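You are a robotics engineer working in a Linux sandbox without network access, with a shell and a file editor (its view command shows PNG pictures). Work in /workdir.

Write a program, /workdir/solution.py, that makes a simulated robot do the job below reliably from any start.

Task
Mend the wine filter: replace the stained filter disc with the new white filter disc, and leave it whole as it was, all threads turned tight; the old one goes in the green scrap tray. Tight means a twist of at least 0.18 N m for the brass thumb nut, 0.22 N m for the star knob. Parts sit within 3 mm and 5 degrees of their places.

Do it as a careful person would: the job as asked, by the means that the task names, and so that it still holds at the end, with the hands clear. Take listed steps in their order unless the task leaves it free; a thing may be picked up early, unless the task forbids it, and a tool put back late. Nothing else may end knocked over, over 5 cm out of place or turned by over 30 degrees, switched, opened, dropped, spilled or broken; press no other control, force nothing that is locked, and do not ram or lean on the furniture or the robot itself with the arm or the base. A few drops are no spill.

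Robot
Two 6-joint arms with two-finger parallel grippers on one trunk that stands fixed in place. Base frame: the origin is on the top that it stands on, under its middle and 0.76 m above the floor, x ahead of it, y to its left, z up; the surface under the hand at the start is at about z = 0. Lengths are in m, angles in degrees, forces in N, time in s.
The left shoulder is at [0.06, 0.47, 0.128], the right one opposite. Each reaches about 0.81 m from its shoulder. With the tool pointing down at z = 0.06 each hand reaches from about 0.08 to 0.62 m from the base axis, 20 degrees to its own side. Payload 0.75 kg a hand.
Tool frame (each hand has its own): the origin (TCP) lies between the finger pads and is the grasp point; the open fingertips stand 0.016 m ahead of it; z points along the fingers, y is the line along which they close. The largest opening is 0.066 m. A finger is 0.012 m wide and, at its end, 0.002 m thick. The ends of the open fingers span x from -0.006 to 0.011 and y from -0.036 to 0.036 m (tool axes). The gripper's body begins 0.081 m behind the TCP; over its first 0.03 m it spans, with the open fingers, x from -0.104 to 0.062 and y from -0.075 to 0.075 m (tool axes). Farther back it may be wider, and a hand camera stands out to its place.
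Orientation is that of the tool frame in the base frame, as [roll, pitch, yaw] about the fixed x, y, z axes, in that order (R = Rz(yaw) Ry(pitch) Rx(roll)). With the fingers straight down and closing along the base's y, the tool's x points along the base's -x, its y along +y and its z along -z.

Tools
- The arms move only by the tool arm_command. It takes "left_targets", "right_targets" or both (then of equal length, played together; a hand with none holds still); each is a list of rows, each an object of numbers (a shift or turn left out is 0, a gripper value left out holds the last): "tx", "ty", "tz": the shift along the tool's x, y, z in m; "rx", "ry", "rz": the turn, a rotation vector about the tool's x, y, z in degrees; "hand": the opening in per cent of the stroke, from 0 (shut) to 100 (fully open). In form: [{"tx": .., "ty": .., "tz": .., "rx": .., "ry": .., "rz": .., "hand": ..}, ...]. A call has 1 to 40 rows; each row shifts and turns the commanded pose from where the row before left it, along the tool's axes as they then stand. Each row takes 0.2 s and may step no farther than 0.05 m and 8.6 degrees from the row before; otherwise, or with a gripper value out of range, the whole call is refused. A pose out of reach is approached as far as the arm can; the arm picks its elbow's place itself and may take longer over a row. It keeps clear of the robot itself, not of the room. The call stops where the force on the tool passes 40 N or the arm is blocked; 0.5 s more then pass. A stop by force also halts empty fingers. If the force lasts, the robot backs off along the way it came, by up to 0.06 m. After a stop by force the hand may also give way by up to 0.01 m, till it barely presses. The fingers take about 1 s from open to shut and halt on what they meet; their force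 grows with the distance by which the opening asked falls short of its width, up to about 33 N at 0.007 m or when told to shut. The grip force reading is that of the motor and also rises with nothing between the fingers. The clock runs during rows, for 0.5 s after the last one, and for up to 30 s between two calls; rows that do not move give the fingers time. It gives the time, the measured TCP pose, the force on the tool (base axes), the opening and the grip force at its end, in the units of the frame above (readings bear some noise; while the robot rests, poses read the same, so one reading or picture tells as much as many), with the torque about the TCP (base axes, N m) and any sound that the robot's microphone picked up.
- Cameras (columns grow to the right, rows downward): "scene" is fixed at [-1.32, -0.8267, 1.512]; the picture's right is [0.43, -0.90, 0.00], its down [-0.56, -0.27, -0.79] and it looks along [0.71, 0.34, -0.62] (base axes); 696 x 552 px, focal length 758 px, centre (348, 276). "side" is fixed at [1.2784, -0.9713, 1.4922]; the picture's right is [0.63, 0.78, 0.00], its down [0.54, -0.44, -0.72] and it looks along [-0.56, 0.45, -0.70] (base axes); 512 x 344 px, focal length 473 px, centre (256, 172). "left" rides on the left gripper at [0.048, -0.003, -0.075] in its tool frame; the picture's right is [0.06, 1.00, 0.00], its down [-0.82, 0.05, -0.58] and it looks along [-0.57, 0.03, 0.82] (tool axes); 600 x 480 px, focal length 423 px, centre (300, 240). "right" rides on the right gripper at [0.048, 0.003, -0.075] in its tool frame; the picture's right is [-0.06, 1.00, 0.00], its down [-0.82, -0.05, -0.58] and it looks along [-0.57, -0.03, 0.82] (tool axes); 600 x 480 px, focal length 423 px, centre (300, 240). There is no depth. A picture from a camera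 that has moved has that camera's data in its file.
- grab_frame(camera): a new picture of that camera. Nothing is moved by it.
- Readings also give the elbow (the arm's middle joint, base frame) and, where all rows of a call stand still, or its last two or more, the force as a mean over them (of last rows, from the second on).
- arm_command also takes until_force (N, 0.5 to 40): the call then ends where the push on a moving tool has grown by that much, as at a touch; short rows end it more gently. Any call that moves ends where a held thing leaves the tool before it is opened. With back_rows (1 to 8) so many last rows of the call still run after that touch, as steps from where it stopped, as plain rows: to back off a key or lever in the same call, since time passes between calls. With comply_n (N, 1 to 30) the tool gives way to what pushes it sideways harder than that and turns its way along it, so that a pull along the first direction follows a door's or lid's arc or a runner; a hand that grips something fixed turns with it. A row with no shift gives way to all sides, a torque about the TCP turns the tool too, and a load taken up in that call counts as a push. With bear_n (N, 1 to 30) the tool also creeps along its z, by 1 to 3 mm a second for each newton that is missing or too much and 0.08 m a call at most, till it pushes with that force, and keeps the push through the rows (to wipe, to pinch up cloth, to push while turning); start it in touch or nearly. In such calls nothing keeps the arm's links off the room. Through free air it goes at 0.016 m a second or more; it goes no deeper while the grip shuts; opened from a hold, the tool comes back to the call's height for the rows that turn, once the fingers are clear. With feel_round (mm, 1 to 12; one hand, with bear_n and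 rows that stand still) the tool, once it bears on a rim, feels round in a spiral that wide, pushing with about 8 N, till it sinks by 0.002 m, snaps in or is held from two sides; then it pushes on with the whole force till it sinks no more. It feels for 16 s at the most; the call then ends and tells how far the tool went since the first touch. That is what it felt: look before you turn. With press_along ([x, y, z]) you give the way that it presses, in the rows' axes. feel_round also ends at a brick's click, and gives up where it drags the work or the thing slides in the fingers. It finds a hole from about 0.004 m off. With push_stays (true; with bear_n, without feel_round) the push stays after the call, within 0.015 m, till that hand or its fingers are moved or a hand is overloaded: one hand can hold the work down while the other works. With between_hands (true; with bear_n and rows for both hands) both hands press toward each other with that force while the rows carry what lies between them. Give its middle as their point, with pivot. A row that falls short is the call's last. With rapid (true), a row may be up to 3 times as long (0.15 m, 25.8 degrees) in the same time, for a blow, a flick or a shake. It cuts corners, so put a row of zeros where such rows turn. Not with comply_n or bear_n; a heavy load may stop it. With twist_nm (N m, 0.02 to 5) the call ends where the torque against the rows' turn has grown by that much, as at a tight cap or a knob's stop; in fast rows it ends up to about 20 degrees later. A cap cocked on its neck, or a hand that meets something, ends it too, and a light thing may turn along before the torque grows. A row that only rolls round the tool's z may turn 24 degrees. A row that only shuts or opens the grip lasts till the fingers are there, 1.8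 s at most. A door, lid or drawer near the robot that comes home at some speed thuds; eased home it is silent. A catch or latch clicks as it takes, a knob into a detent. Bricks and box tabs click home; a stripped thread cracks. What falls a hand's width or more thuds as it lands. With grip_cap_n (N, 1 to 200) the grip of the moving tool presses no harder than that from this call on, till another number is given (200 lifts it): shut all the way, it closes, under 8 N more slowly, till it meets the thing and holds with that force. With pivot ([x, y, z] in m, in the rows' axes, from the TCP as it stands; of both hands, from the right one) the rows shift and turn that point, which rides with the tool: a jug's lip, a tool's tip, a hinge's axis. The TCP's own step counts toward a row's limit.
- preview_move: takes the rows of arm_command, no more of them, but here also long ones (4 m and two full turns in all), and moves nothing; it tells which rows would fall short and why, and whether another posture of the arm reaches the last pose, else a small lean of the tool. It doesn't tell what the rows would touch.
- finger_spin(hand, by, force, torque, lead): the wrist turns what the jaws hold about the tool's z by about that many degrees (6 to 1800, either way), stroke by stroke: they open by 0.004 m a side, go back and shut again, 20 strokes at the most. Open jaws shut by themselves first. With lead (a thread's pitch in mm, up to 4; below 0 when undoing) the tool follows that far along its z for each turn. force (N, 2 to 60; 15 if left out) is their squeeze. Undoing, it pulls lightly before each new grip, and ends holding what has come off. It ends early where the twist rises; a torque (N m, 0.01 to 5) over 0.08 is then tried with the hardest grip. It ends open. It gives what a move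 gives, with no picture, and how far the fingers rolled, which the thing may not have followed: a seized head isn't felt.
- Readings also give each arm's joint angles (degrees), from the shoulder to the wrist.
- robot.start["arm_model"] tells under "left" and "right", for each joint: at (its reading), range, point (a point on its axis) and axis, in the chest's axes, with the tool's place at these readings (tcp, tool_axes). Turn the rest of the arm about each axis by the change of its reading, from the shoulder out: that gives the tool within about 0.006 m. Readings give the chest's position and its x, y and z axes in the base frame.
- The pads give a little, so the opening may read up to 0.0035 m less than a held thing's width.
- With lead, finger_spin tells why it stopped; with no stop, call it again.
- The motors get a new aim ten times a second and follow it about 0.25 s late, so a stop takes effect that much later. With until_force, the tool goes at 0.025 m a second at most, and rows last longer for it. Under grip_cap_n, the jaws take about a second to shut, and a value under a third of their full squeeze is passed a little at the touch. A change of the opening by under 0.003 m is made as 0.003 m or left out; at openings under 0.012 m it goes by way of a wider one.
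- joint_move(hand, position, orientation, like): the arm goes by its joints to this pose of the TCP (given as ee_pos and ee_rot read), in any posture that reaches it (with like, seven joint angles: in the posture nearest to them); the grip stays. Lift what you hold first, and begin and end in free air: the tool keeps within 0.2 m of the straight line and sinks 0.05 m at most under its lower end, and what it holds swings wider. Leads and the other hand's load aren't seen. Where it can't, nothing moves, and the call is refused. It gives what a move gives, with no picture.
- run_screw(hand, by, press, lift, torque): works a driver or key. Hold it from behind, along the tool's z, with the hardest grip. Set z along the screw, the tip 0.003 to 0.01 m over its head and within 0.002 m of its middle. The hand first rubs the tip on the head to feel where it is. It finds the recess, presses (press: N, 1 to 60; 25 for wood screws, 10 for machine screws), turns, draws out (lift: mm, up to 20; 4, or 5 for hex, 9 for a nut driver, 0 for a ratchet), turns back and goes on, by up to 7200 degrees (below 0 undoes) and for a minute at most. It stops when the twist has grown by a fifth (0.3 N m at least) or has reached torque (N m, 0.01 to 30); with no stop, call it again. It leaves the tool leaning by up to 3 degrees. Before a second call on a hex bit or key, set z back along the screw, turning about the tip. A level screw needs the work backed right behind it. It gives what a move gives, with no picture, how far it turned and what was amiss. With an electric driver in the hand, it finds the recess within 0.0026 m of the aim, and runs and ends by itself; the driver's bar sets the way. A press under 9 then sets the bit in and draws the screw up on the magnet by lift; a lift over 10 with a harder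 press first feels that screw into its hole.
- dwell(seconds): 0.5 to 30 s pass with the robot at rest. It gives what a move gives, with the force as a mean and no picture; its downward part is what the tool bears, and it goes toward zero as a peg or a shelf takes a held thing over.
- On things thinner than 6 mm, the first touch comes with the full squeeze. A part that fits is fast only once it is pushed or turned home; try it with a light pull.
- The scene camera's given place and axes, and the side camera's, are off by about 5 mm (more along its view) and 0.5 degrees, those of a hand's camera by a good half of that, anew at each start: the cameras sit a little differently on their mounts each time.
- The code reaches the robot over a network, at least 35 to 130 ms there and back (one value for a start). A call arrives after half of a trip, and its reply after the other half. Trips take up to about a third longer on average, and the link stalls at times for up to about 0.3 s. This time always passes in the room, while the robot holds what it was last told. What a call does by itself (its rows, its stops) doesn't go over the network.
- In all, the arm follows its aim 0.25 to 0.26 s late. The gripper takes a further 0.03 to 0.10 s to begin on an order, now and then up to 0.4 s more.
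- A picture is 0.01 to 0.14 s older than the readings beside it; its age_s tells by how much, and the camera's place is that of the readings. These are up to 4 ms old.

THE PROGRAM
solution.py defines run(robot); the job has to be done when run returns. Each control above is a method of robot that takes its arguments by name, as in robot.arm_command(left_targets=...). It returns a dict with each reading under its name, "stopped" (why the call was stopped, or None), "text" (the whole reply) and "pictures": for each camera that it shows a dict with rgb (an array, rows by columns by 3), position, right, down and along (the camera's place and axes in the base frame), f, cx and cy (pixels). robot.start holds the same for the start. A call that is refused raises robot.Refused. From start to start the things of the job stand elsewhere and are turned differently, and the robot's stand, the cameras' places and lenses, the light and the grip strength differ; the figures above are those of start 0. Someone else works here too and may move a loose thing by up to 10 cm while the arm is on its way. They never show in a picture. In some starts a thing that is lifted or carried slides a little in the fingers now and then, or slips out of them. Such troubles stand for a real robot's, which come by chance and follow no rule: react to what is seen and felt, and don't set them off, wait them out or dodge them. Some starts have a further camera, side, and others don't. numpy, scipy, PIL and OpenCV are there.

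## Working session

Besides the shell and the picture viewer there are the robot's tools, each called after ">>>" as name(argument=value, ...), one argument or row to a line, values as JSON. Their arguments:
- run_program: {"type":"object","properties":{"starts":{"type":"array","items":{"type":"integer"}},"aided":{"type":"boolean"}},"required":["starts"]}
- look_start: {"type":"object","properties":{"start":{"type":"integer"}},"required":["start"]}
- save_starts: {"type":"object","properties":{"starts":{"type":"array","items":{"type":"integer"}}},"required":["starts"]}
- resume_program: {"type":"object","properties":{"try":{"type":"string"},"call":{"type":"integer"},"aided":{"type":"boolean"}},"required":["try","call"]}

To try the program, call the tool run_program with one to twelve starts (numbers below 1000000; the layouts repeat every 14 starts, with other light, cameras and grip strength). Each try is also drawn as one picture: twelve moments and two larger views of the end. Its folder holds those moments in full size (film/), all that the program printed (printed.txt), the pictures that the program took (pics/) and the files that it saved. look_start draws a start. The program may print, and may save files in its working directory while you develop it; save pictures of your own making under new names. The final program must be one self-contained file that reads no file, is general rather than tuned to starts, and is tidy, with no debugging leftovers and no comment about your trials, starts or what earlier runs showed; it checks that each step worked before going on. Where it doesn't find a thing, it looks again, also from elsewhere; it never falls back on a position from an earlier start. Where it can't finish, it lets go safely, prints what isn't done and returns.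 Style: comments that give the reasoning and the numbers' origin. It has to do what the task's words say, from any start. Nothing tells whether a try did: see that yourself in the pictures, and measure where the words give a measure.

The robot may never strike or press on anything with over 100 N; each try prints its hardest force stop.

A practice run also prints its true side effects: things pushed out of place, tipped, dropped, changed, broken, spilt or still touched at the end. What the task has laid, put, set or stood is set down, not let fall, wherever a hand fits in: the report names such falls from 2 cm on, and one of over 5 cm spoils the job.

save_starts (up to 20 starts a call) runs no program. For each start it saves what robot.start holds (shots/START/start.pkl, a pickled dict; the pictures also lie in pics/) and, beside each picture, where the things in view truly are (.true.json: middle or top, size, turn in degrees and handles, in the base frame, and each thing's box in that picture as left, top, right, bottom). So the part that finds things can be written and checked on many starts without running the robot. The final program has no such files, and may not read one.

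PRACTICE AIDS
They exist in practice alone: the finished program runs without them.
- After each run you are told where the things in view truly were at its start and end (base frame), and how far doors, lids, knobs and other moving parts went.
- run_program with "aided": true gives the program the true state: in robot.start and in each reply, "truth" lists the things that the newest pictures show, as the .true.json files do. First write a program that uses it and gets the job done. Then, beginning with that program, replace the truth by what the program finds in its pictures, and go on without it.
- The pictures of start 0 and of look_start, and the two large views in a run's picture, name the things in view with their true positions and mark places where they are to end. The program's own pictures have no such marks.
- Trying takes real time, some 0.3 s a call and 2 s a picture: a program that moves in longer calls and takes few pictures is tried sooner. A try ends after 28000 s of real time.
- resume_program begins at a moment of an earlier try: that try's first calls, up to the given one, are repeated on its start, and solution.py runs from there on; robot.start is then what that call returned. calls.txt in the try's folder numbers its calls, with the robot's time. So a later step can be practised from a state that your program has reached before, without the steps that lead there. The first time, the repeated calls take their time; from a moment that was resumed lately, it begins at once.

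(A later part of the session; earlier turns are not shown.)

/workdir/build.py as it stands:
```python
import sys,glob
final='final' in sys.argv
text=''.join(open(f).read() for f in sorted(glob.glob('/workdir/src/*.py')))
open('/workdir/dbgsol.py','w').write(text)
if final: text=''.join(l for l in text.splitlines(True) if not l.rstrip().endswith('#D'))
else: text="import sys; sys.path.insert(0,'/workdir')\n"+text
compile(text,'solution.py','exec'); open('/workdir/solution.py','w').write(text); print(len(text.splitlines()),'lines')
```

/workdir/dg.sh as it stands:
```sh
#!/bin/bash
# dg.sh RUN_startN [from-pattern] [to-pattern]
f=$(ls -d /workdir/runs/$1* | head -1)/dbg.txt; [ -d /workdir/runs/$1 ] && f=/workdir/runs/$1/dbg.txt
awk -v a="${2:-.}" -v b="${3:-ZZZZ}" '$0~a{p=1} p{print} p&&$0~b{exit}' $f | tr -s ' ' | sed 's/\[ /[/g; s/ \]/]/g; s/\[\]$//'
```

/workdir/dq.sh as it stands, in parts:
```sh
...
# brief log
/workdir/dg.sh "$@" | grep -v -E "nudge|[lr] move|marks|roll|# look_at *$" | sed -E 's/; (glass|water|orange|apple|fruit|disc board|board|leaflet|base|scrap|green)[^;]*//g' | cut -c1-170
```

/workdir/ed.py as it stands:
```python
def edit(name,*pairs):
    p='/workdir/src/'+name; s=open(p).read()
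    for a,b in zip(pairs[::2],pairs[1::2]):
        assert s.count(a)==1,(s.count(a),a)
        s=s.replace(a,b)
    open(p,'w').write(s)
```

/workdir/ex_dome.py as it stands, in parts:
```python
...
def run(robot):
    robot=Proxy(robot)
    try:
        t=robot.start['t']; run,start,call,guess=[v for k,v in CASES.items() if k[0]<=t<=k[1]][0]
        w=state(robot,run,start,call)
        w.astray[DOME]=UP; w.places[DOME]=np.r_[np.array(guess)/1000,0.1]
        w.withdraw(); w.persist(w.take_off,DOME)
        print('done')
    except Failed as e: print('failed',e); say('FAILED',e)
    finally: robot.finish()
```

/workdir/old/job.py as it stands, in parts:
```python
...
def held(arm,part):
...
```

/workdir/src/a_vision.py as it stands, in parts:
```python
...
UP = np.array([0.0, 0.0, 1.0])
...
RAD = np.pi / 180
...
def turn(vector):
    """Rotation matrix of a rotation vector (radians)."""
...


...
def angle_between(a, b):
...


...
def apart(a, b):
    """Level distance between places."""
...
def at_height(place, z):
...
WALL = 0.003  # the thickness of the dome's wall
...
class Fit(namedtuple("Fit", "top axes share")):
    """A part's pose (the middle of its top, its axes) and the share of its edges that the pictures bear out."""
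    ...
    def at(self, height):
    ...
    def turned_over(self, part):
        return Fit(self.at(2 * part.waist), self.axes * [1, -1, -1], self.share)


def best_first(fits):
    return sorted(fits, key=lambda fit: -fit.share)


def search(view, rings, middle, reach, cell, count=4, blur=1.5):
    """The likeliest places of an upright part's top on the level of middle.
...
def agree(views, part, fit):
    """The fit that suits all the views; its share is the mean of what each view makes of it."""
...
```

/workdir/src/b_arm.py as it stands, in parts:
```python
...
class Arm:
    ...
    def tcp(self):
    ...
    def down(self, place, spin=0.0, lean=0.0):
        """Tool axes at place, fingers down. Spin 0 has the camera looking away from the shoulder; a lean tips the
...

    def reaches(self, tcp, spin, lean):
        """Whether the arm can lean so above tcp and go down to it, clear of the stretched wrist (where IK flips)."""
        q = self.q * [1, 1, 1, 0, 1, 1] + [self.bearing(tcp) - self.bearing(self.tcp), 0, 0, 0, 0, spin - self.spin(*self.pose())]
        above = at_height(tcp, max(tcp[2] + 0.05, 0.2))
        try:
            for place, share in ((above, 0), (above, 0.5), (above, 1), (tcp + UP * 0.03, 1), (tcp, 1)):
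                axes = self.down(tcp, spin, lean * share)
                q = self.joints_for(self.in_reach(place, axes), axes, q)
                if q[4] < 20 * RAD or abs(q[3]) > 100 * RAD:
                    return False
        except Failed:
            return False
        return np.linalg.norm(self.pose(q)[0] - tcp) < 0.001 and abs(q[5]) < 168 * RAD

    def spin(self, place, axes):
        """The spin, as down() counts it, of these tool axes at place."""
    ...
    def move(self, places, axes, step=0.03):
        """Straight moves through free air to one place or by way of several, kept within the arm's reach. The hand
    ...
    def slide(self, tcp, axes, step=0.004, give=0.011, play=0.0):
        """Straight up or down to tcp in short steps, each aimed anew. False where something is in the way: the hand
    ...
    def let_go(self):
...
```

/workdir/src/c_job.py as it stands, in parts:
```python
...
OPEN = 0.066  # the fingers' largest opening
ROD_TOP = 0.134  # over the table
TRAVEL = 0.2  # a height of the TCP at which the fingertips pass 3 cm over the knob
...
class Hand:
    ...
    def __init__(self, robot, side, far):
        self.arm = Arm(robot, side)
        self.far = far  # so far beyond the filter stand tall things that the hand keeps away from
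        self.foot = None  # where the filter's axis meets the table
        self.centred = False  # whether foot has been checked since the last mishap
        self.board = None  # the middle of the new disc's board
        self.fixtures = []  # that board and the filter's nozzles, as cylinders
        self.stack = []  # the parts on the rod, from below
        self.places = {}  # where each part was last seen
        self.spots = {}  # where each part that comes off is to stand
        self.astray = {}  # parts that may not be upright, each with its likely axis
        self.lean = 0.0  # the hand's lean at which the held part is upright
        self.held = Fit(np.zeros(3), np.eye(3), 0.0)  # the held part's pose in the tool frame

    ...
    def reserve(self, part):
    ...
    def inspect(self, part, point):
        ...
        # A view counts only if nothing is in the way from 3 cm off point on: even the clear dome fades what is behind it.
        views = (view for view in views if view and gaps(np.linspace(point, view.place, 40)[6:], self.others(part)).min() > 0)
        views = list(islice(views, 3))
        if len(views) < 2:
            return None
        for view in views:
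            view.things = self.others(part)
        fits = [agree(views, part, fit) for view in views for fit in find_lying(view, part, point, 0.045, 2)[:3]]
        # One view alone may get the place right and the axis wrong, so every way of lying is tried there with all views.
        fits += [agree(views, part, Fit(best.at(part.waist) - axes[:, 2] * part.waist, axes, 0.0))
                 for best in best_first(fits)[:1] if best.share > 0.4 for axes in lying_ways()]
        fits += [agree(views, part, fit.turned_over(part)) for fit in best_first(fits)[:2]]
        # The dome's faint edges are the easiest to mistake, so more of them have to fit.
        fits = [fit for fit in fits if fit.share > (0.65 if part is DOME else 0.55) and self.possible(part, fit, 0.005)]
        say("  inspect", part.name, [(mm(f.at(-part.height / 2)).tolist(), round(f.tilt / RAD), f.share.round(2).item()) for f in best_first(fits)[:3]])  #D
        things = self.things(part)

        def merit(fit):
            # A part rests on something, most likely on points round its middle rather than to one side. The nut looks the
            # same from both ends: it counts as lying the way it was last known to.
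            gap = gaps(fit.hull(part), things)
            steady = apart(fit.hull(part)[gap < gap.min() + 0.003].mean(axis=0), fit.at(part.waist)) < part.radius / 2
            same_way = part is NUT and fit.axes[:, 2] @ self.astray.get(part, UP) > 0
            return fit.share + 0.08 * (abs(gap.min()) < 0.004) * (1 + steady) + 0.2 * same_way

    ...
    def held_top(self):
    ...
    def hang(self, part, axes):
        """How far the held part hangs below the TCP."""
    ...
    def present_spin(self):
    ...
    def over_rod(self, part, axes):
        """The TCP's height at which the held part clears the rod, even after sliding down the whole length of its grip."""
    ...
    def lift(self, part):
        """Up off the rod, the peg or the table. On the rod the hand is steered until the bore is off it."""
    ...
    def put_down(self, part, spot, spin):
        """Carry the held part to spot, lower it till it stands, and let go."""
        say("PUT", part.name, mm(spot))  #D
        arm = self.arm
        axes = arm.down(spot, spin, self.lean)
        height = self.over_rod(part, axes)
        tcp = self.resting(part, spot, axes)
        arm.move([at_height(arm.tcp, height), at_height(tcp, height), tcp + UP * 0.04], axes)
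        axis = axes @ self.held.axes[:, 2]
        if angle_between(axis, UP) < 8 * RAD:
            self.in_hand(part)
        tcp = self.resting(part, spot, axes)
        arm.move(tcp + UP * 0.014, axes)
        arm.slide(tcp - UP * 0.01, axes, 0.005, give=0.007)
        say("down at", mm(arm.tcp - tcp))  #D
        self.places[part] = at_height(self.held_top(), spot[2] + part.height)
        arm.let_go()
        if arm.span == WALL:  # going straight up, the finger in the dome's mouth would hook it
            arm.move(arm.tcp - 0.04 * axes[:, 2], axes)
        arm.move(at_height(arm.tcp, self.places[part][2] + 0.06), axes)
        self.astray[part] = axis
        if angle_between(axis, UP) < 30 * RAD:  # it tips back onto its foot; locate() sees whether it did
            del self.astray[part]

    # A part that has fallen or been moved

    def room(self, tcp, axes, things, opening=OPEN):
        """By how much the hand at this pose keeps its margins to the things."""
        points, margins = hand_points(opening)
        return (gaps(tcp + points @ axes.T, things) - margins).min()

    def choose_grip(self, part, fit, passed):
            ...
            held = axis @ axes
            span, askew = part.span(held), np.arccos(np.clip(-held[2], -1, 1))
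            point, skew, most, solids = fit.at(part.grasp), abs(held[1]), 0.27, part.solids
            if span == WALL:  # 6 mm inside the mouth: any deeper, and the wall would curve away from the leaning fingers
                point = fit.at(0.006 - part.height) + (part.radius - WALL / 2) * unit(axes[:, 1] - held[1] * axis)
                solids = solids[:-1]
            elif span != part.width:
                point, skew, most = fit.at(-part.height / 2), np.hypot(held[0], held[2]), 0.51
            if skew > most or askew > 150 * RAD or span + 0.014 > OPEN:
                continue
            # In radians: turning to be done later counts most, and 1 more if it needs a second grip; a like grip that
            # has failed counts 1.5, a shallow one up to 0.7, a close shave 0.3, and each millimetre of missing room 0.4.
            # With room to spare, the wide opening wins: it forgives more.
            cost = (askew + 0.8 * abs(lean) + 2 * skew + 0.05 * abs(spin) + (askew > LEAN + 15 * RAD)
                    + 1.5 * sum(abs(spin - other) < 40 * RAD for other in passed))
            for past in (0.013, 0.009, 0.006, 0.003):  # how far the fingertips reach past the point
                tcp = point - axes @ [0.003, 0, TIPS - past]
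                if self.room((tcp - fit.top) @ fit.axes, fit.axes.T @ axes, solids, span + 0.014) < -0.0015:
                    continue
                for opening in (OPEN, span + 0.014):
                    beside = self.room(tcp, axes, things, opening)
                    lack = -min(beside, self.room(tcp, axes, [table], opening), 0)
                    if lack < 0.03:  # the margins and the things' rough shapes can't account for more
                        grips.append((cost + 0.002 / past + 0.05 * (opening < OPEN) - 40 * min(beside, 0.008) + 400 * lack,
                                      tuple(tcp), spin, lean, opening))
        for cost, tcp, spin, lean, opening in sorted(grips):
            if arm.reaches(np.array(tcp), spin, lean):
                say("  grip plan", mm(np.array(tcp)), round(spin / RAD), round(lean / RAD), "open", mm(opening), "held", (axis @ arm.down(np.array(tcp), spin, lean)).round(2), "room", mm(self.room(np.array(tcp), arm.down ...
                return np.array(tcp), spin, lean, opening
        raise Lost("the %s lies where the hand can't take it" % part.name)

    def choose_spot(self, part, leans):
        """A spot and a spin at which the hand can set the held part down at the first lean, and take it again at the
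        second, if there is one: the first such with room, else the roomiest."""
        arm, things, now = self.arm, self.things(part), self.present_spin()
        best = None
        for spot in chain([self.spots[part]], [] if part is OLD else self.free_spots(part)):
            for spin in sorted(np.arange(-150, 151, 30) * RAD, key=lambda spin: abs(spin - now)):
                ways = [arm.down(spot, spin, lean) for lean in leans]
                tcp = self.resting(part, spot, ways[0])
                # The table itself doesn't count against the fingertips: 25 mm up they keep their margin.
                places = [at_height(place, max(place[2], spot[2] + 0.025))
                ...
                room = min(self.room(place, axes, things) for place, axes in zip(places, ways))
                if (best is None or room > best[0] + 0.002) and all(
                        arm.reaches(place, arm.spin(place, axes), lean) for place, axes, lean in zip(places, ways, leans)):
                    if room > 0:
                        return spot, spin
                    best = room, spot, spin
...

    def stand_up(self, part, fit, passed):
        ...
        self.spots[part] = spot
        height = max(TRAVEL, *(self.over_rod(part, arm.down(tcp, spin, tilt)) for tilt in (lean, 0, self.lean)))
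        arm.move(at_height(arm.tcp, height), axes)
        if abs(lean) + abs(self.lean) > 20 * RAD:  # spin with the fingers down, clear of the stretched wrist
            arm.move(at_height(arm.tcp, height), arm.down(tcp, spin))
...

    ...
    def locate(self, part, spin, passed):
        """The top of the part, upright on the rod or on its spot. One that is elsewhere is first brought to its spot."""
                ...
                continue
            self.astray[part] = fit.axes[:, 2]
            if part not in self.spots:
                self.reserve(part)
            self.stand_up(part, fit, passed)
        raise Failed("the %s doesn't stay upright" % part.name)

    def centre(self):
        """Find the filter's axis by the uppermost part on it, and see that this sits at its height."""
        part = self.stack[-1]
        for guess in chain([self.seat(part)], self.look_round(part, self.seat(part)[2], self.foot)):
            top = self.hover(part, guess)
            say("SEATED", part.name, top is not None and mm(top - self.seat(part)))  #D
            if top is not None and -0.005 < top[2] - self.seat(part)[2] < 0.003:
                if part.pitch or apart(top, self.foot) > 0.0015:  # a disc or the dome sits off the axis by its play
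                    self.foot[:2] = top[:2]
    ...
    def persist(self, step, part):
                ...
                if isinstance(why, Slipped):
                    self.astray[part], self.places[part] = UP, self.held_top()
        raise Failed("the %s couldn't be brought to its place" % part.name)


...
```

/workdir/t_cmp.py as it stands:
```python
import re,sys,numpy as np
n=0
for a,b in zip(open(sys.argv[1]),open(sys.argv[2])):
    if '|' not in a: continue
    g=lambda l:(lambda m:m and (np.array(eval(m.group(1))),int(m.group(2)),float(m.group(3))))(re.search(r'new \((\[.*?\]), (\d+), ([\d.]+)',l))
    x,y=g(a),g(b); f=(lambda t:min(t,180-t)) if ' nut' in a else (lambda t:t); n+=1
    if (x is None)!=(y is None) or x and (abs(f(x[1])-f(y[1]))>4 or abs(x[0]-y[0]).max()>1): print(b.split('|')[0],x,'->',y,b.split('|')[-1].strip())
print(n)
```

```bash
cd /workdir && python3 - <<'E'
from ed import edit
edit('a_vision.py',
'''        return Fit(self.at(2 * part.waist), self.axes * [1, -1, -1], self.share)
''',
'''        return Fit(self.at(2 * part.waist), self.axes * [1, -1, -1], self.share)

    def shaken(self):
        """Poses round this one, about as far off as a fit that has caught on a neighbouring edge."""
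        for way in np.r_[np.eye(3), -np.eye(3)]:
            yield self._replace(top=self.top + 0.005 * way)
            yield self._replace(axes=turn(12 * RAD * way) @ self.axes)
''')
edit('b_arm.py',
'''    def reaches(self, tcp, spin, lean):
        """Whether the arm can lean so above tcp and go down to it, clear of the stretched wrist (where IK flips)."""
''',
'''    def reaches(self, tcp, spin, lean, height):
        """Whether the arm can lean so at that height and go down to tcp, clear of the stretched wrist (where IK flips)."""
''',
'''        above = at_height(tcp, max(tcp[2] + 0.05, 0.2))
''',
'''        above = at_height(tcp, max(tcp[2] + 0.05, height))
''')
edit('c_job.py',
'''each with its likely axis''','''each with its likely axes''',
'''        # One view alone may get the place right''',
'''        if part in self.astray:  # it may still lie much as it was left
            fits += [agree(views, part, fit) for fit in Fit(self.places[part], self.astray[part], 0.0).shaken()]
        # One view alone may get the place right''',
'''        fits += [agree(views, part, fit.turned_over(part)) for fit in best_first(fits)[:2]]
''',
'''        fits += [agree(views, part, fit) for best in best_first(fits)[:2] for fit in (best.turned_over(part), *best.shaken())]
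''',
'''fit.axes[:, 2] @ self.astray.get(part, UP) > 0''','''fit.axes[:, 2] @ self.astray.get(part, np.eye(3))[:, 2] > 0''',
'''            self.astray[part] = fit.axes[:, 2]
''','''            self.astray[part] = fit.axes
''',
'''self.astray[part], self.places[part] = UP, self.held_top()''','''self.astray[part], self.places[part] = np.eye(3), self.held_top()''',
'''        axis = axes @ self.held.axes[:, 2]
        if angle_between(axis, UP) < 8 * RAD:
''',
'''        tilt = angle_between(axes @ self.held.axes[:, 2], UP)
        if tilt < 8 * RAD:
''',
'''        self.places[part] = at_height(self.held_top(), spot[2] + part.height)
        arm.let_go()
        if arm.span == WALL:  # going straight up, the finger in the dome's mouth would hook it
            arm.move(arm.tcp - 0.04 * axes[:, 2], axes)
        arm.move(at_height(arm.tcp, self.places[part][2] + 0.06), axes)
        self.astray[part] = axis
        if angle_between(axis, UP) < 30 * RAD:  # it tips back onto its foot; locate() sees whether it did
            del self.astray[part]
''',
'''        self.release(part)
        if tilt < 30 * RAD:  # it tips back onto its foot; locate() sees whether it did
            self.places[part][2] = spot[2] + part.height
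            del self.astray[part]
        arm.move(at_height(arm.tcp, spot[2] + part.height + 0.06), axes)

    def release(self, part):
        """Let go of the part, and note how it was left."""
        arm = self.arm
        self.places[part], self.astray[part] = self.held_top(), arm.axes @ self.held.axes
        arm.let_go()
        if arm.span == WALL:  # going straight up, the finger in the dome's mouth would hook it
            arm.move(arm.tcp - 0.04 * arm.axes[:, 2], arm.axes)
''',
'''    def room(self, tcp, axes, things, opening=OPEN):
''',
'''    def headroom(self, part):
        """The TCP's height at which the held part clears the rod, however the hand leans."""
        return max(TRAVEL, self.foot[2] + ROD_TOP + np.hypot(part.height, part.radius) + 0.016)

    def upswing(self, part, tcp):
        """How high the hand rises from a grip at tcp before it straightens: no higher than it must, as the wrist can't
        lean much when it is both high up and far out. The dome swings out by up to 0.15."""
        return self.headroom(part) if apart(tcp, self.foot) < 0.15 else TRAVEL

    def room(self, tcp, axes, things, opening=OPEN):
''',
'''            if arm.reaches(np.array(tcp), spin, lean):
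''',
'''            if arm.reaches(np.array(tcp), spin, lean, self.upswing(part, tcp)):
''',
'''                if (best is None or room > best[0] + 0.002) and all(
                        arm.reaches(place, arm.spin(place, axes), lean) for place, axes, lean in zip(places, ways, leans)):
''',
'''                if (best is None or room > best[0] + 0.002) and all(
                        arm.reaches(place, arm.spin(place, axes), lean, self.headroom(part))
                        for place, axes, lean in zip(places, ways, leans)):
''',
'''        height = max(TRAVEL, *(self.over_rod(part, arm.down(tcp, spin, tilt)) for tilt in (lean, 0, self.lean)))
        arm.move(at_height(arm.tcp, height), axes)
''',
'''        height = self.headroom(part)
        arm.move(at_height(arm.tcp, self.upswing(part, tcp)), axes)
''',
'''            if part not in self.spots:
                self.reserve(part)
            self.lift(part)
            self.put_down(part, self.spots[part], self.present_spin())
        arm.let_go()
''',
'''            try:
                if part not in self.spots:
                    self.reserve(part)
                self.lift(part)
                self.put_down(part, self.spots[part], self.present_spin())
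            except Failed:
                if not arm.load:
                    raise
                # It can't be got to its spot, so it is lowered where it is.
                arm.slide(at_height(arm.tcp, self.foot[2] + self.hang(part, arm.axes) - 0.01), arm.axes, 0.005, give=0.007)
                self.release(part)
        arm.let_go()
''')
E
python3 build.py && sed -i 's/w.astray\[DOME\]=UP/w.astray[DOME]=np.eye(3)/' ex_dome.py && cp ex_dome.py solution.py && grep -n "reaches(" *.py | grep -v -E "dbgsol|solution" | head; (python3 t_insp.py 43 50 53 54 > insp_all_new.txt 2>&1 &)
```

```text
1654 lines
```

>>> resume_program(
  try="053_start132",
  call=198,
  aided=true,
)

```text
start 132: the program ran to its end; ended at 490 s after 154 calls; force stops 0; side effects: none; picture: runs/055_start132/film.png
truly, at the start (base frame, m): white filter disc middle [0.145, 0.043, 0.048], turned -90.0 degrees; white filter disc middle [0.17, 0.258, 0.028], turned -90.0 degrees; filter dome middle [0.145, 0.043, 0.078], turned -90.0 degrees; star knob middle [0.145, 0.043, 0.14], turned -90.0 degrees; stained filter disc middle [0.145, 0.043, 0.076], turned -90.0 degrees; green scrap tray top [0.224, -0.19, 0.004], turned -76.0 degrees; wine filter leaflet middle [0.454, -0.378, 0.133], turned -88.0 degrees; disc board middle [0.17, 0.258, 0.015], turned -90.0 degrees; glass middle [0.492, 0.22, 0.045], turned -159.0 degrees; water carafe middle [0.51, 0.328, 0.105], turned 180.0 degrees; wine filter base middle [0.145, 0.043, 0.067], turned -90.0 degrees; orange middle [0.42, 0.513, 0.038], turned -177.0 degrees; scrap tray middle [0.224, -0.19, 0.014], turned -76.0 degrees; fruit bowl middle [0.455, 0.503, 0.036], turned -180.0 degrees; apple middle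 [0.492, 0.504, 0.037], turned -179.0 degrees
truly, at the end (base frame, m): white filter disc middle [0.145, 0.043, 0.048], turned -90.0 degrees; white filter disc middle [0.17, 0.258, 0.028], turned -90.0 degrees; filter dome middle [0.339, 0.31, 0.048], turned -104.0 degrees; brass thumb nut middle [0.145, 0.043, 0.097], turned -90.0 degrees; star knob middle [0.018, 0.19, 0.014], turned 26.0 degrees; stained filter disc middle [0.145, 0.043, 0.076], turned -90.0 degrees; green scrap tray top [0.224, -0.19, 0.004], turned -76.0 degrees; water carafe middle [0.51, 0.328, 0.105], turned 180.0 degrees; glass middle [0.492, 0.22, 0.045], turned -159.0 degrees; disc board middle [0.169, 0.258, 0.015], turned -90.0 degrees; orange middle [0.42, 0.513, 0.038], turned -178.0 degrees; fruit bowl middle [0.455, 0.503, 0.036], turned 180.0 degrees; apple middle [0.492, 0.504, 0.037], turned -180.0 degrees; wine filter leaflet middle [0.454, -0.378, 0.133], turned -88.0 degrees; wine filter base middle [0.145, 0.043, 0.067], turned -90.0 degrees; scrap tray middle [0.224, -0.19, 0.014], turned -76.0 degrees
Trying again: the dome wasn't gripped
Trying again: the dome wasn't gripped
done
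```

```bash
cd /workdir; ./dg.sh 055_start132 | grep -v -E "marks|roll|# look_at *$" | sed -E 's/; (glass|water|orange|apple|fruit|disc board|board|leaflet|base|scrap|green)[^;]*//g' | cut -c1-150 | awk '$1>=31' | grep -v -E "move.*(200|320)\.\] miss \[-?[0-4]\.[0-9]? -?[0-4]\.[0-9]? -?[0-4]\." | head -110
```

```text
31 309 nudge [244.6 376.3 96.1] [-0. -0.3 1.1] [0.1 0. -0.1]
32 310 nudge [244.6 376.3 96.1] [0.4 0.6 -0.1] [0.2 0.2 0.2]
32 310 ready [-0.4 0.3 0.5]
33 312 grip 0.0039 [244.1 378. 94.2]
34 313 nudge [244.1 378. 101.2] [-1.6 1.4 0.7] [-0.2 0.4 0.1]
35 314 nudge [243.1 379. 106.2] [-0.3 -1. 0.3] [-0.5 -0.1 0.2]
37 319 l move [241.6 379.7 266.5] miss [1.8 0.7 -0.8] [0.3 -0.3 0.6]
39 322 l move [333.6 320.5 266.5] miss [1. -1. -2.9] [-0.1 -0.1 0.1]
40 324 l move [333.6 320.5 266.5] miss [-0.4 3.1 -8.4] [0.8 1.3 -0.4]
40 324 PUT dome [333.6 320.5 1.7]
41 327 l move [271.6 365.3 92.1] miss [-0.7 0.2 0.4] [0.2 0.1 -0.3]
42 328 l move [271.6 365.3 66.1] miss [0.8 -1.4 0.9] [-0.3 -0.4 0.1]
43 329 nudge [271.6 365.3 62.] [1.8 -1.4 3.] [-0.6 -0.1 0.4]
44 330 nudge [271.6 365.3 59.9] [0.2 -1.2 2.3] [-0.4 0.2 0.6]
45 331 nudge [271.6 365.3 57.2] [-0.3 -0.4 0.7] [-0.2 -0.3 -0.5]
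46 332 nudge [271.6 365.3 52.9] [0.3 -1.7 2.3] [-0.7 0.2 0.2]
47 333 nudge [271.6 365.3 50.2] [0.2 -1.5 1.7] [-0.5 0.5 1.]
48 334 nudge [271.6 365.3 46.9] [0.2 -0.9 1.3] [-0.3 -0.5 -0.2]
49 335 nudge [271.6 365.3 43.2] [-0.1 -0.6 3.3] [-0.2 -0.3 -0.3]
50 336 nudge [271.6 365.3 42.1] [2.8 -1.2 3.2] [-0.7 -0.2 0.6]
51 337 nudge [271.6 365.3 42.1] [2.8 -1.2 3.] [-0.6 -0.3 0.6]
51 337 blocked at [274.4 364. 45.1]
51 337 down at [2.8 -1.2 -7.]
54 341 l move [276.4 393.2 73.3] miss [4.6 4.2 0.8] [0.7 -0.5 0.4]
55 342 l move [281. 397.3 157.7] miss [0.2 1.2 1.2] [0.2 0. 0.1]
57 346 SEEK dome
60 349 # look_at dome (370, 324, 63) t90 y-178.0
60 349 candidate [355. 313.5 64.8] 112 0.68
68 364 inspect dome [([365.2, 322.0, 67.2], 90, 0.83), ([366.2, 321.9, 67.2], 90, 0.83), ([365.2, 322.0, 67.1], 90, 0.83)]
68 364 STAND UP dome [365.9 274. 67.1] 90
68 364 grip plan [302.1 367.1 68.1] 138 34 open 66.0 held [0.76 0.4 0.51] room 9.4 cost 4.12
72 377 l move [302.1 367.1 113.1] miss [8.2 -2.6 16.5] [-0.5 -3.5 0.3]
73 377 # stand_up dome dome (377, 321, 63) t90 y-179.0
73 377 last look [0. 0. 0.] 0.00
75 379 nudge [302.1 367.1 121.5] [2. -2.3 7.8] [-0.8 -1.4 -0.]
76 380 nudge [302.1 367.1 121.3] [2.1 -2.2 7.9] [-0.8 -1.5 0.]
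76 380 blocked at [304.1 364.9 129.2]
76 380 AGAIN the dome wasn't gripped
80 385 SEEK dome
83 388 # look_at dome (361, 321, 63) t90 y-179.0
83 388 candidate [348. 335.5 140.9] 65 0.59
84 393 l move [242. 385. 250.9] miss [-1.9 -0.3 -2.7] [0.1 0.1 -0.2]
87 396 l move [265.2 252.8 250.9] miss [-0.8 -0.2 -2.5] [0.3 0.3 -0.3]
90 401 l move [358.2 452. 250.9] miss [0.6 0.8 -0.4] [-0.1 0.1 -0.1]
91 401 inspect dome [([356.2, 319.7, 67.5], 90, 0.83), ([356.3, 319.7, 67.5], 90, 0.83), ([356.2, 319.7, 67.5], 90, 0.83)]
91 401 STAND UP dome [356.1 271.7 67.8] 90
91 401 grip plan [293.8 365.9 68.1] 138 34 open 66.0 held [0.76 0.41 0.5] room 11.5 cost 5.58
95 414 l move [293.8 365.9 113.1] miss [9.4 -0.9 16.9] [-1. -3.7 0.4]
96 414 # stand_up dome dome (367, 320, 63) t90 y180.0
96 414 last look [0. 0. 0.] 0.00
98 416 nudge [293.8 365.9 122.] [3.8 -0.5 7.9] [-0.7 -1.9 0.4]
99 416 nudge [293.8 365.9 121.9] [2.1 -0.6 7.7] [-0.5 -1.4 -0.1]
99 416 blocked at [295.9 365.4 129.6]
99 416 AGAIN the dome wasn't gripped
103 422 SEEK dome
106 425 # look_at dome (354, 320, 63) t90 y180.0
106 425 candidate [352.2 275.7 57.] 90 0.73
114 437 inspect dome [([350.0, 318.7, 65.6], 90, 0.88), ([349.9, 318.8, 65.4], 90, 0.87), ([350.0, 318.7, 65.5], 90, 0.87)]
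114 437 STAND UP dome [349.3 270.7 65.2] 90
114 437 grip plan [349.2 267. 74.4] -57 34 open 66.0 held [-0.84 0.02 -0.55] room -6.0 cost 5.68
118 450 l move [349.2 267. 119.4] miss [-0.4 -1.2 -2.8] [0.1 0.3 0.]
119 450 # stand_up dome 
119 450 last look [0.2 0.3 1.4] 0.79
121 452 nudge [349.5 267.3 108.1] [0.1 -0.1 -0.4] [-0.1 0.4 -0.2]
122 453 nudge [349.5 267.3 99.7] [-1.6 -0.5 1.8] [-0.3 0.2 -0.1]
123 454 nudge [349.5 267.3 93.4] [0. 0.9 -0.9] [-0.6 0.3 -0.]
124 455 nudge [349.5 267.3 87.8] [0.2 0.5 -1.9] [0. 0.5 -0.5]
125 456 nudge [349.5 267.3 81.8] [0.3 0.8 0.5] [-0. -0.1 0.1]
126 457 nudge [349.5 267.3 78.3] [0. 0.5 0.3] [-0.1 -0.1 0.2]
127 458 nudge [349.5 267.3 75.8] [-0.6 0.1 -1.1] [0.4 0.3 -0.1]
127 458 ready [-0.6 -0.6 1.]
128 459 grip 0.0347 [348.8 267.2 74.5]
129 460 nudge [348.8 267.2 81.5] [-0.6 -0. -3.] [0.4 0.2 0.5]
130 461 nudge [348.2 267.2 85.5] [-0.3 0.5 -1.4] [0.1 -0.1 0.6]
131 462 nudge [347.9 267.6 86.5] [-0. 0. 0.] [-0. -0.4 0.7]
133 465 l move [346.2 267.1 266.5] miss [0. 1.3 0.4] [0.2 -0.1 -0.1]
134 467 l move [333.6 320.5 266.5] miss [-2.6 0.6 1.] [-0.3 -0.3 -0.]
135 469 l move [333.6 320.5 266.5] miss [-0.6 1.1 -0.3] [0.7 -0.1 -0.2]
135 469 PUT dome [333.6 320.5 1.7]
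136 471 l move [334.2 318.5 153.1] miss [-2.1 -0.5 -1.2] [-0. -0.2 -0.3]
137 472 l move [334.2 318.5 127.1] miss [0.3 -0.3 -0.3] [-0. -0.1 0.1]
138 473 nudge [334.2 318.5 121.8] [-0. -0.6 -0.1] [0.1 0.4 0.6]
139 474 nudge [334.2 318.5 116.7] [0.5 -0.6 1.5] [0. -0.2 -0.]
140 475 nudge [334.2 318.5 113.2] [1.1 0.4 0.5] [0.2 0.4 0.3]
141 476 nudge [334.2 318.5 108.7] [0.5 -0.3 0.6] [-0. 0.2 0.2]
142 477 nudge [334.2 318.5 104.3] [1.8 -1.1 2.5] [-0.5 0.2 0.3]
143 478 nudge [334.2 318.5 103.1] [1.8 -1.2 2.4] [-0.6 -0.2 0.4]
144 479 nudge [334.2 318.5 103.1] [1.3 -1. 1.9] [-0.5 -0.3 0.2]
145 480 nudge [334.2 318.5 103.1] [1.2 -1.1 1.8] [-0.5 -0.3 0.2]
145 480 blocked at [335.4 317.4 104.9]
145 480 down at [1.2 -1.1 -8.2]
148 483 l move [335.5 317.4 157.7] miss [-3.1 0.4 -1.1] [0.3 0.2 -0.3]
152 489 l move [336.3 310.2 157.7] miss [1.9 0.9 0.4] [0. 0.1 0.2]
153 489 # hover dome dome (339, 310, 48) t0 y-104.0
153 489 find dome [334.8 309.3 98.4] d [-1.5 -0.9 0.7] share 0.75 [0. -0.]
153 489 # end 
```

```bash
cd /workdir && python3 - <<'E'
from ed import edit
edit('c_job.py',
'''            if skew > most or askew > 150 * RAD or span + 0.014 > OPEN:
''',
'''            # Coming straight down, a finger gets into the dome's mouth only if that faces up.
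            if skew > most or askew > 150 * RAD or span + 0.014 > OPEN or span == WALL and fit.tilt < 140 * RAD:
''',
'''                                      tuple(tcp), spin, lean, opening))
''',
'''                                      tuple(tcp), arm.spin(tcp, axes), lean, opening))
''',
'''self.upswing(part, tcp)):
''','''self.upswing(part, np.array(tcp))):
''')
E
sleep 100; wc -l insp_all_new.txt; head -1 insp_all_new.txt; pgrep -f t_insp | wc -l; cut -c1-200 insp_all_new.txt | grep -E "^(143|132)" | sed 's/| old/|/'
```

```text
367 insp_all_new.txt
347
0
132 dome [214] v3 | ([257, 316, 55], 179, 0.74) | new ([258, 316, 50], 179, 0.91) | true ([263, 317, 49], 178)
143 knob [153] v2 | ([314, 59, 15], 178, 0.57) | new None | true ([321, 63, 14], 180)
143 knob [201] v3 | ([417, 157, 21], 88, 0.74) | new ([417, 157, 21], 88, 0.75) | true ([423, 160, 20], 90)
143  nut [383] v3 | ([294, 118, 16], 38, 0.83) | new ([294, 118, 16], 39, 0.81) | true ([299, 121, 15], 145)
143 disc [544] v3 | None | new None | true []
143 disc [555] v3 | ([262, 88, 35], 31, 0.89) | new ([262, 88, 35], 31, 0.89) | true []
143  nut [683] v3 | ([405, 278, 8], 6, 0.94) | new ([405, 278, 9], 6, 0.94) | true ([411, 282, 8], 180)
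143  nut [783] v3 | ([406, 280, 8], 5, 0.82) | new ([406, 280, 8], 5, 0.84) | true []
143  nut [827] v3 | ([411, 296, 16], 162, 0.66) | new ([411, 296, 16], 90, 0.59) | true ([418, 300, 15], 90)
143  nut [874] v3 | ([399, 271, 8], 174, 0.89) | new ([399, 271, 8], 5, 0.9) | true ([405, 275, 8], 0)
143 knob [1155] v3 | None | new None | true ([424, 355, 17], 57)
143 knob [1169] v3 | None | new None | true ([424, 355, 17], 57)
143 knob [1177] v3 | None | new None | true ([424, 355, 17], 57)
143 knob [1191] v3 | None | new None | true ([424, 355, 17], 57)
143 knob [1202] v3 | None | new None | true ([424, 355, 17], 57)
143 knob [1215] v3 | None | new None | true ([424, 355, 17], 57)
```

```bash
cd /workdir && mkdir -p /tmp/oldv && cp old/dbgsol_051.py /tmp/oldv/dbgsol.py && cp off.py t_insp.py hook.py /tmp/oldv/ && ln -sfn /workdir/runs /tmp/oldv/runs && (cd /tmp/oldv && python3 t_insp.py 43 50 53 54 > /workdir/insp_all_old.txt 2>&1 &) ; python3 build.py && cp ex_dome.py solution.py
```

```text
1655 lines
```

>>> resume_program(
  try="053_start137",
  call=913,
  aided=true,
)

```text
start 137: the program ran to its end; ended at 1610 s after 183 calls; force stops 0; side effects: none; picture: runs/056_start137/film.png
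truly, at the start (base frame, m): white filter disc middle [0.245, -0.007, 0.048], turned -90.0 degrees; white filter disc middle [0.27, 0.208, 0.028], turned -90.0 degrees; filter dome middle [0.245, -0.007, 0.078], turned -90.0 degrees; brass thumb nut middle [0.245, -0.007, 0.097], turned -90.0 degrees; star knob middle [0.245, -0.007, 0.14], turned -90.0 degrees; stained filter disc middle [0.245, -0.007, 0.076], turned -90.0 degrees; green scrap tray top [0.3, -0.233, 0.004], turned -103.0 degrees; wine filter base middle [0.245, -0.007, 0.067], turned -90.0 degrees; scrap tray middle [0.3, -0.233, 0.014], turned -103.0 degrees; disc board middle [0.27, 0.208, 0.015], turned -90.0 degrees; glass middle [0.586, 0.148, 0.045], turned -140.0 degrees; wine filter leaflet middle [0.535, -0.398, 0.133], turned -90.0 degrees; water carafe middle [0.61, 0.278, 0.105], turned 180.0 degrees
truly, at the end (base frame, m): white filter disc middle [0.246, -0.005, 0.048], turned -89.0 degrees; white filter disc middle [0.246, -0.004, 0.076], turned -112.0 degrees; filter dome middle [0.108, 0.171, 0.048], turned 147.0 degrees; brass thumb nut middle [0.246, -0.005, 0.097], turned -124.0 degrees; star knob middle [0.425, 0.173, 0.014], turned 155.0 degrees; stained filter disc middle [0.305, -0.23, 0.018], turned -91.0 degrees; green scrap tray top [0.301, -0.233, 0.004], turned -103.0 degrees; disc board middle [0.27, 0.208, 0.015], turned -90.0 degrees; wine filter base middle [0.246, -0.005, 0.067], turned -88.0 degrees; wine filter leaflet middle [0.535, -0.398, 0.133], turned -90.0 degrees; scrap tray middle [0.301, -0.233, 0.014], turned -103.0 degrees
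Trying again: the dome wasn't gripped
done
```

```bash
cd /workdir; ./dg.sh 056_start137 | grep -v -E "marks|roll|# look_at *$" | sed -E 's/; (glass|water|orange|apple|fruit|disc board|board|leaflet|base|scrap|green)[^;]*//g' | cut -c1-150 | grep -v -E "move.*(200|320)\.\] miss \[-?[0-4]\.[0-9]? -?[0-4]\.[0-9]? -?[0-4]\." | grep -v -E "nudge.*\] \[-?[01]\.[0-9]? -?[01]\.[0-9]? -?[012]\.[0-9]?\]" | head -100
```

```text
2 1296 STATE [244.3 -6.4 0.8] ['lower disc', 'new disc', 'thumb nut'] {'star knob': [423.8, 171.9, 0.8], 'dome': [90.5, 173.9, 0.8]}
5 1299 l move [202.9 104.1 230.9] miss [-1.1 0.8 0.5] [0.2 0. -0.]
5 1299 SEEK dome
7 1302 # look_at white (246, -5, 48) t0 y-89.0; white (246, -4, 76) t0 y-112.0; dome (40, 189, 48) t180 y-62.0; nut (246, -5, 97) t0 y-124.0; knob (42
7 1302 candidate [37.8 186.3 6.2] 179 1.00
13 1315 # look_at base (246, -5, 67) t0 y-88.0
15 1318 inspect dome [([38.2, 187.0, 47.6], 179, 0.79), ([37.9, 186.3, 47.5], 180, 0.79), ([38.0, 186.4, 47.6], 180, 0.79)]
15 1318 STAND UP dome [37.7 186.2 -0.4] 179
15 1318 grip plan [99.6 196.9 88.8] 4 45 open 66.0 held [-0.72 -0.01 0.7] room 25.8 cost 3.85
19 1331 l move [99.6 196.9 133.8] miss [-0.1 -0.6 -1.] [-0.4 0.2 -0.1]
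20 1331 # stand_up dome 
20 1331 last look [-0.3 -0.2 -0.1] 0.97
28 1340 ready [0.2 0.2 -1.]
29 1341 grip 0.0052 [99.4 197.3 87.7]
34 1349 l move [99.8 199. 265.6] miss [-0.3 3.1 0.1] [0. 0.1 -0.1]
36 1351 l move [90.5 173.9 265.6] miss [-0.3 0.7 -0.2] [-0.2 -0.2 -0.]
37 1354 l move [90.5 173.9 265.6] miss [-1. 3.7 -0.3] [0.5 0.6 0.3]
37 1354 PUT dome [90.5 173.9 0.8]
38 1357 l move [77.7 248. 108.] miss [-0.4 1. 0.4] [0. 0.1 0.1]
39 1358 l move [77.7 248. 82.] miss [-0.2 0.7 -0.8] [0.1 0. -0.1]
47 1366 down at [1. -0.1 -9.3]
50 1370 l move [51.4 257.9 86.4] miss [-2. -0.9 1.7] [-0.6 0.8 0.7]
51 1372 l move [49.4 257. 156.8] miss [-0.1 0. 1.] [-0.1 0.5 -0.1]
53 1376 SEEK dome
56 1379 # look_at dome (87, 183, 63) t90 y58.0
59 1386 candidate [146.1 174.3 105.6] 108 0.57
61 1393 l move [113.4 286.7 215.6] miss [1.1 -1.6 -2.6] [-0.7 -0.1 0.1]
64 1397 l move [29.3 182.1 215.6] miss [-0.5 -1.7 -0.4] [-0.5 -0.1 -0.4]
67 1402 l move [240.5 243.4 215.6] miss [2.1 -1.6 -0.] [-0.1 0. 0.5]
68 1402 # look_at apple (592, 456, 37) t3 y-179.0
68 1402 inspect dome [([87.2, 183.1, 66.1], 90, 0.79), ([86.4, 180.7, 64.1], 89, 0.79), ([86.0, 182.0, 66.6], 90, 0.78)]
68 1402 STAND UP dome [126.9 156.1 65.8] 90
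68 1402 grip plan [124.4 157.7 75.8] -136 -34 open 66.0 held [0.84 0. -0.55] room 43.9 cost 1.59
71 1414 l move [124.4 157.7 120.8] miss [0.5 0.7 0.1] [0.2 -0.2 0.3]
72 1414 # stand_up dome 
72 1414 last look [-0.5 -0.7 -1.3] 0.90
80 1422 ready [-0.4 0.1 -0.8]
81 1424 grip 0.012 [123. 158.1 73.6]
81 1424 AGAIN the dome wasn't gripped
82 1425 EVENT ['stopped in row 2 (left hand): the held thing left the tool; the commanded pose is now the measured one']
85 1431 SEEK dome
88 1435 # look_at dome (76, 201, 62) t90 y71.0
88 1435 candidate [97.9 194.7 120.8] 83 0.84
89 1440 l move [82. 310.6 230.8] miss [-0.7 0.2 0.7] [-0.5 0.2 0.1]
92 1444 l move [-16.5 219.4 230.8] miss [0. 0.3 0.9] [-0.3 -0.6 -0.]
95 1449 l move [201.4 249.3 230.8] miss [-0.1 -0.4 0.4] [-0.3 0.5 -0.]
96 1449 inspect dome 
96 1449 candidate [44.1 200.8 112.3] 68 0.66
98 1458 l move [51.1 317.6 222.3] miss [0.1 -0. -0.5] [0.1 -0.5 0.3]
101 1462 l move [-63.2 247.3 222.3] miss [-0.4 -0.8 -0.7] [-0.1 -0.5 0.3]
104 1468 l move [156.2 234.2 222.3] miss [-1.8 -0.2 0.2] [-0.3 0.4 -0.]
105 1468 inspect dome 
108 1478 candidate [122.5 188.5 43.6] 92 0.84
116 1492 inspect dome 
116 1492 candidate [79.6 166.8 131.] 70 0.59
118 1502 l move [72.2 283.5 241.] miss [0.7 1.3 0.2] [-0.4 -0.2 0.1]
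121 1506 l move [-32.6 199.7 241.] miss [-1.1 -0.7 -0.9] [-0. 0.1 -0.]
124 1512 l move [186.8 213.7 241.] miss [-2. -0.1 1.3] [-0.2 0.5 -0.]
125 1512 inspect dome 
127 1518 candidate [113.7 186.9 67.1] 91 0.85
136 1535 inspect dome 
136 1535 candidate [100.4 216. 81.6] 98 0.66
145 1555 inspect dome [([75.0, 198.5, 64.5], 90, 0.9), ([75.0, 198.5, 64.5], 90, 0.89), ([75.0, 198.5, 64.5], 90, 0.89)]
145 1555 STAND UP dome [120.6 183.5 64.2] 90
145 1555 grip plan [125.6 181.9 71.3] 59 45 open 66.0 held [-0.71 -0. -0.7] room 23.6 cost 1.82
149 1569 l move [125.6 181.9 116.3] miss [0.4 -0.7 1.4] [-0.3 0.1 -0.2]
150 1569 # stand_up dome 
150 1569 last look [-0.1 -1.1 0.5] 0.84
159 1578 ready [0.3 -0.2 -0.6]
160 1580 grip 0.0352 [125.4 181.6 71.3]
165 1587 l move [125.5 183.6 265.6] miss [-0.6 -0.8 -0.3] [-0.2 -0.4 0.1]
166 1589 l move [90.5 173.9 265.6] miss [-1.1 1.5 -0.6] [0.5 -0. 0.1]
167 1591 l move [90.5 173.9 265.6] miss [0.2 2.7 -2.6] [0.7 0.1 -0.1]
167 1591 PUT dome [90.5 173.9 0.8]
168 1594 l move [83.3 176.7 142.5] miss [-0.4 0.8 -0.4] [0.2 -0.2 0.2]
169 1594 # in_hand dome dome (94, 177, 87) t2 y148.0
169 1594 find dome [76.6 178.1 139.8] d [-13.4 3.5 3.1] share 0.45 [0.7 -0.7]
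169 1594 held dome [5.9 -2. -2.6] slid [7.5 -2.2 -11.9] [-41.2 -0.1] share 0.45 0.0352
170 1595 l move [96.7 173.2 113.4] miss [0.3 -0.3 -0.3] [0. -0.3 -0.2]
174 1599 blocked at [98.8 172.1 102.1]
174 1599 down at [2.1 -1.1 2.7]
177 1603 l move [99.2 172.1 156.8] miss [0.2 -0.1 0.6] [-0.2 0.1 0.2]
181 1609 l move [92.5 172.6 156.8] miss [0.8 0.4 -0.3] [-0.3 -0.2 0.3]
182 1609 # hover dome dome (108, 171, 48) t0 y147.0
182 1609 find dome [106.7 169.3 97.] d [14.1 -3.4 0.2] share 0.92 [0. -0.]
182 1609 # end 
```

```bash
cd /workdir && python3 t_cmp.py insp_all_old.txt insp_all_new.txt | sed 's/array//g; s/  */ /g' | cut -c1-170
```

```text
132 dome [214] v3 (([258, 316, 55]), 178, 0.73) -> (([258, 316, 50]), 179, 0.91) true ([263, 317, 49], 178)
137 dome [934] v3 None -> (([ 38, 187, 48]), 180, 0.84) true ([40, 189, 48], 180)
137 dome [950] v3 (([ 38, 187, 53]), 179, 0.69) -> (([ 37, 186, 47]), 179, 0.88) true ([40, 189, 48], 180)
141 dome [994] v3 None -> (([ 70, 196, 44]), 179, 0.72) true ([65, 203, 48], 180)
141 dome [1008] v3 None -> (([ 69, 196, 45]), 180, 0.71) true ([65, 203, 48], 180)
342
```

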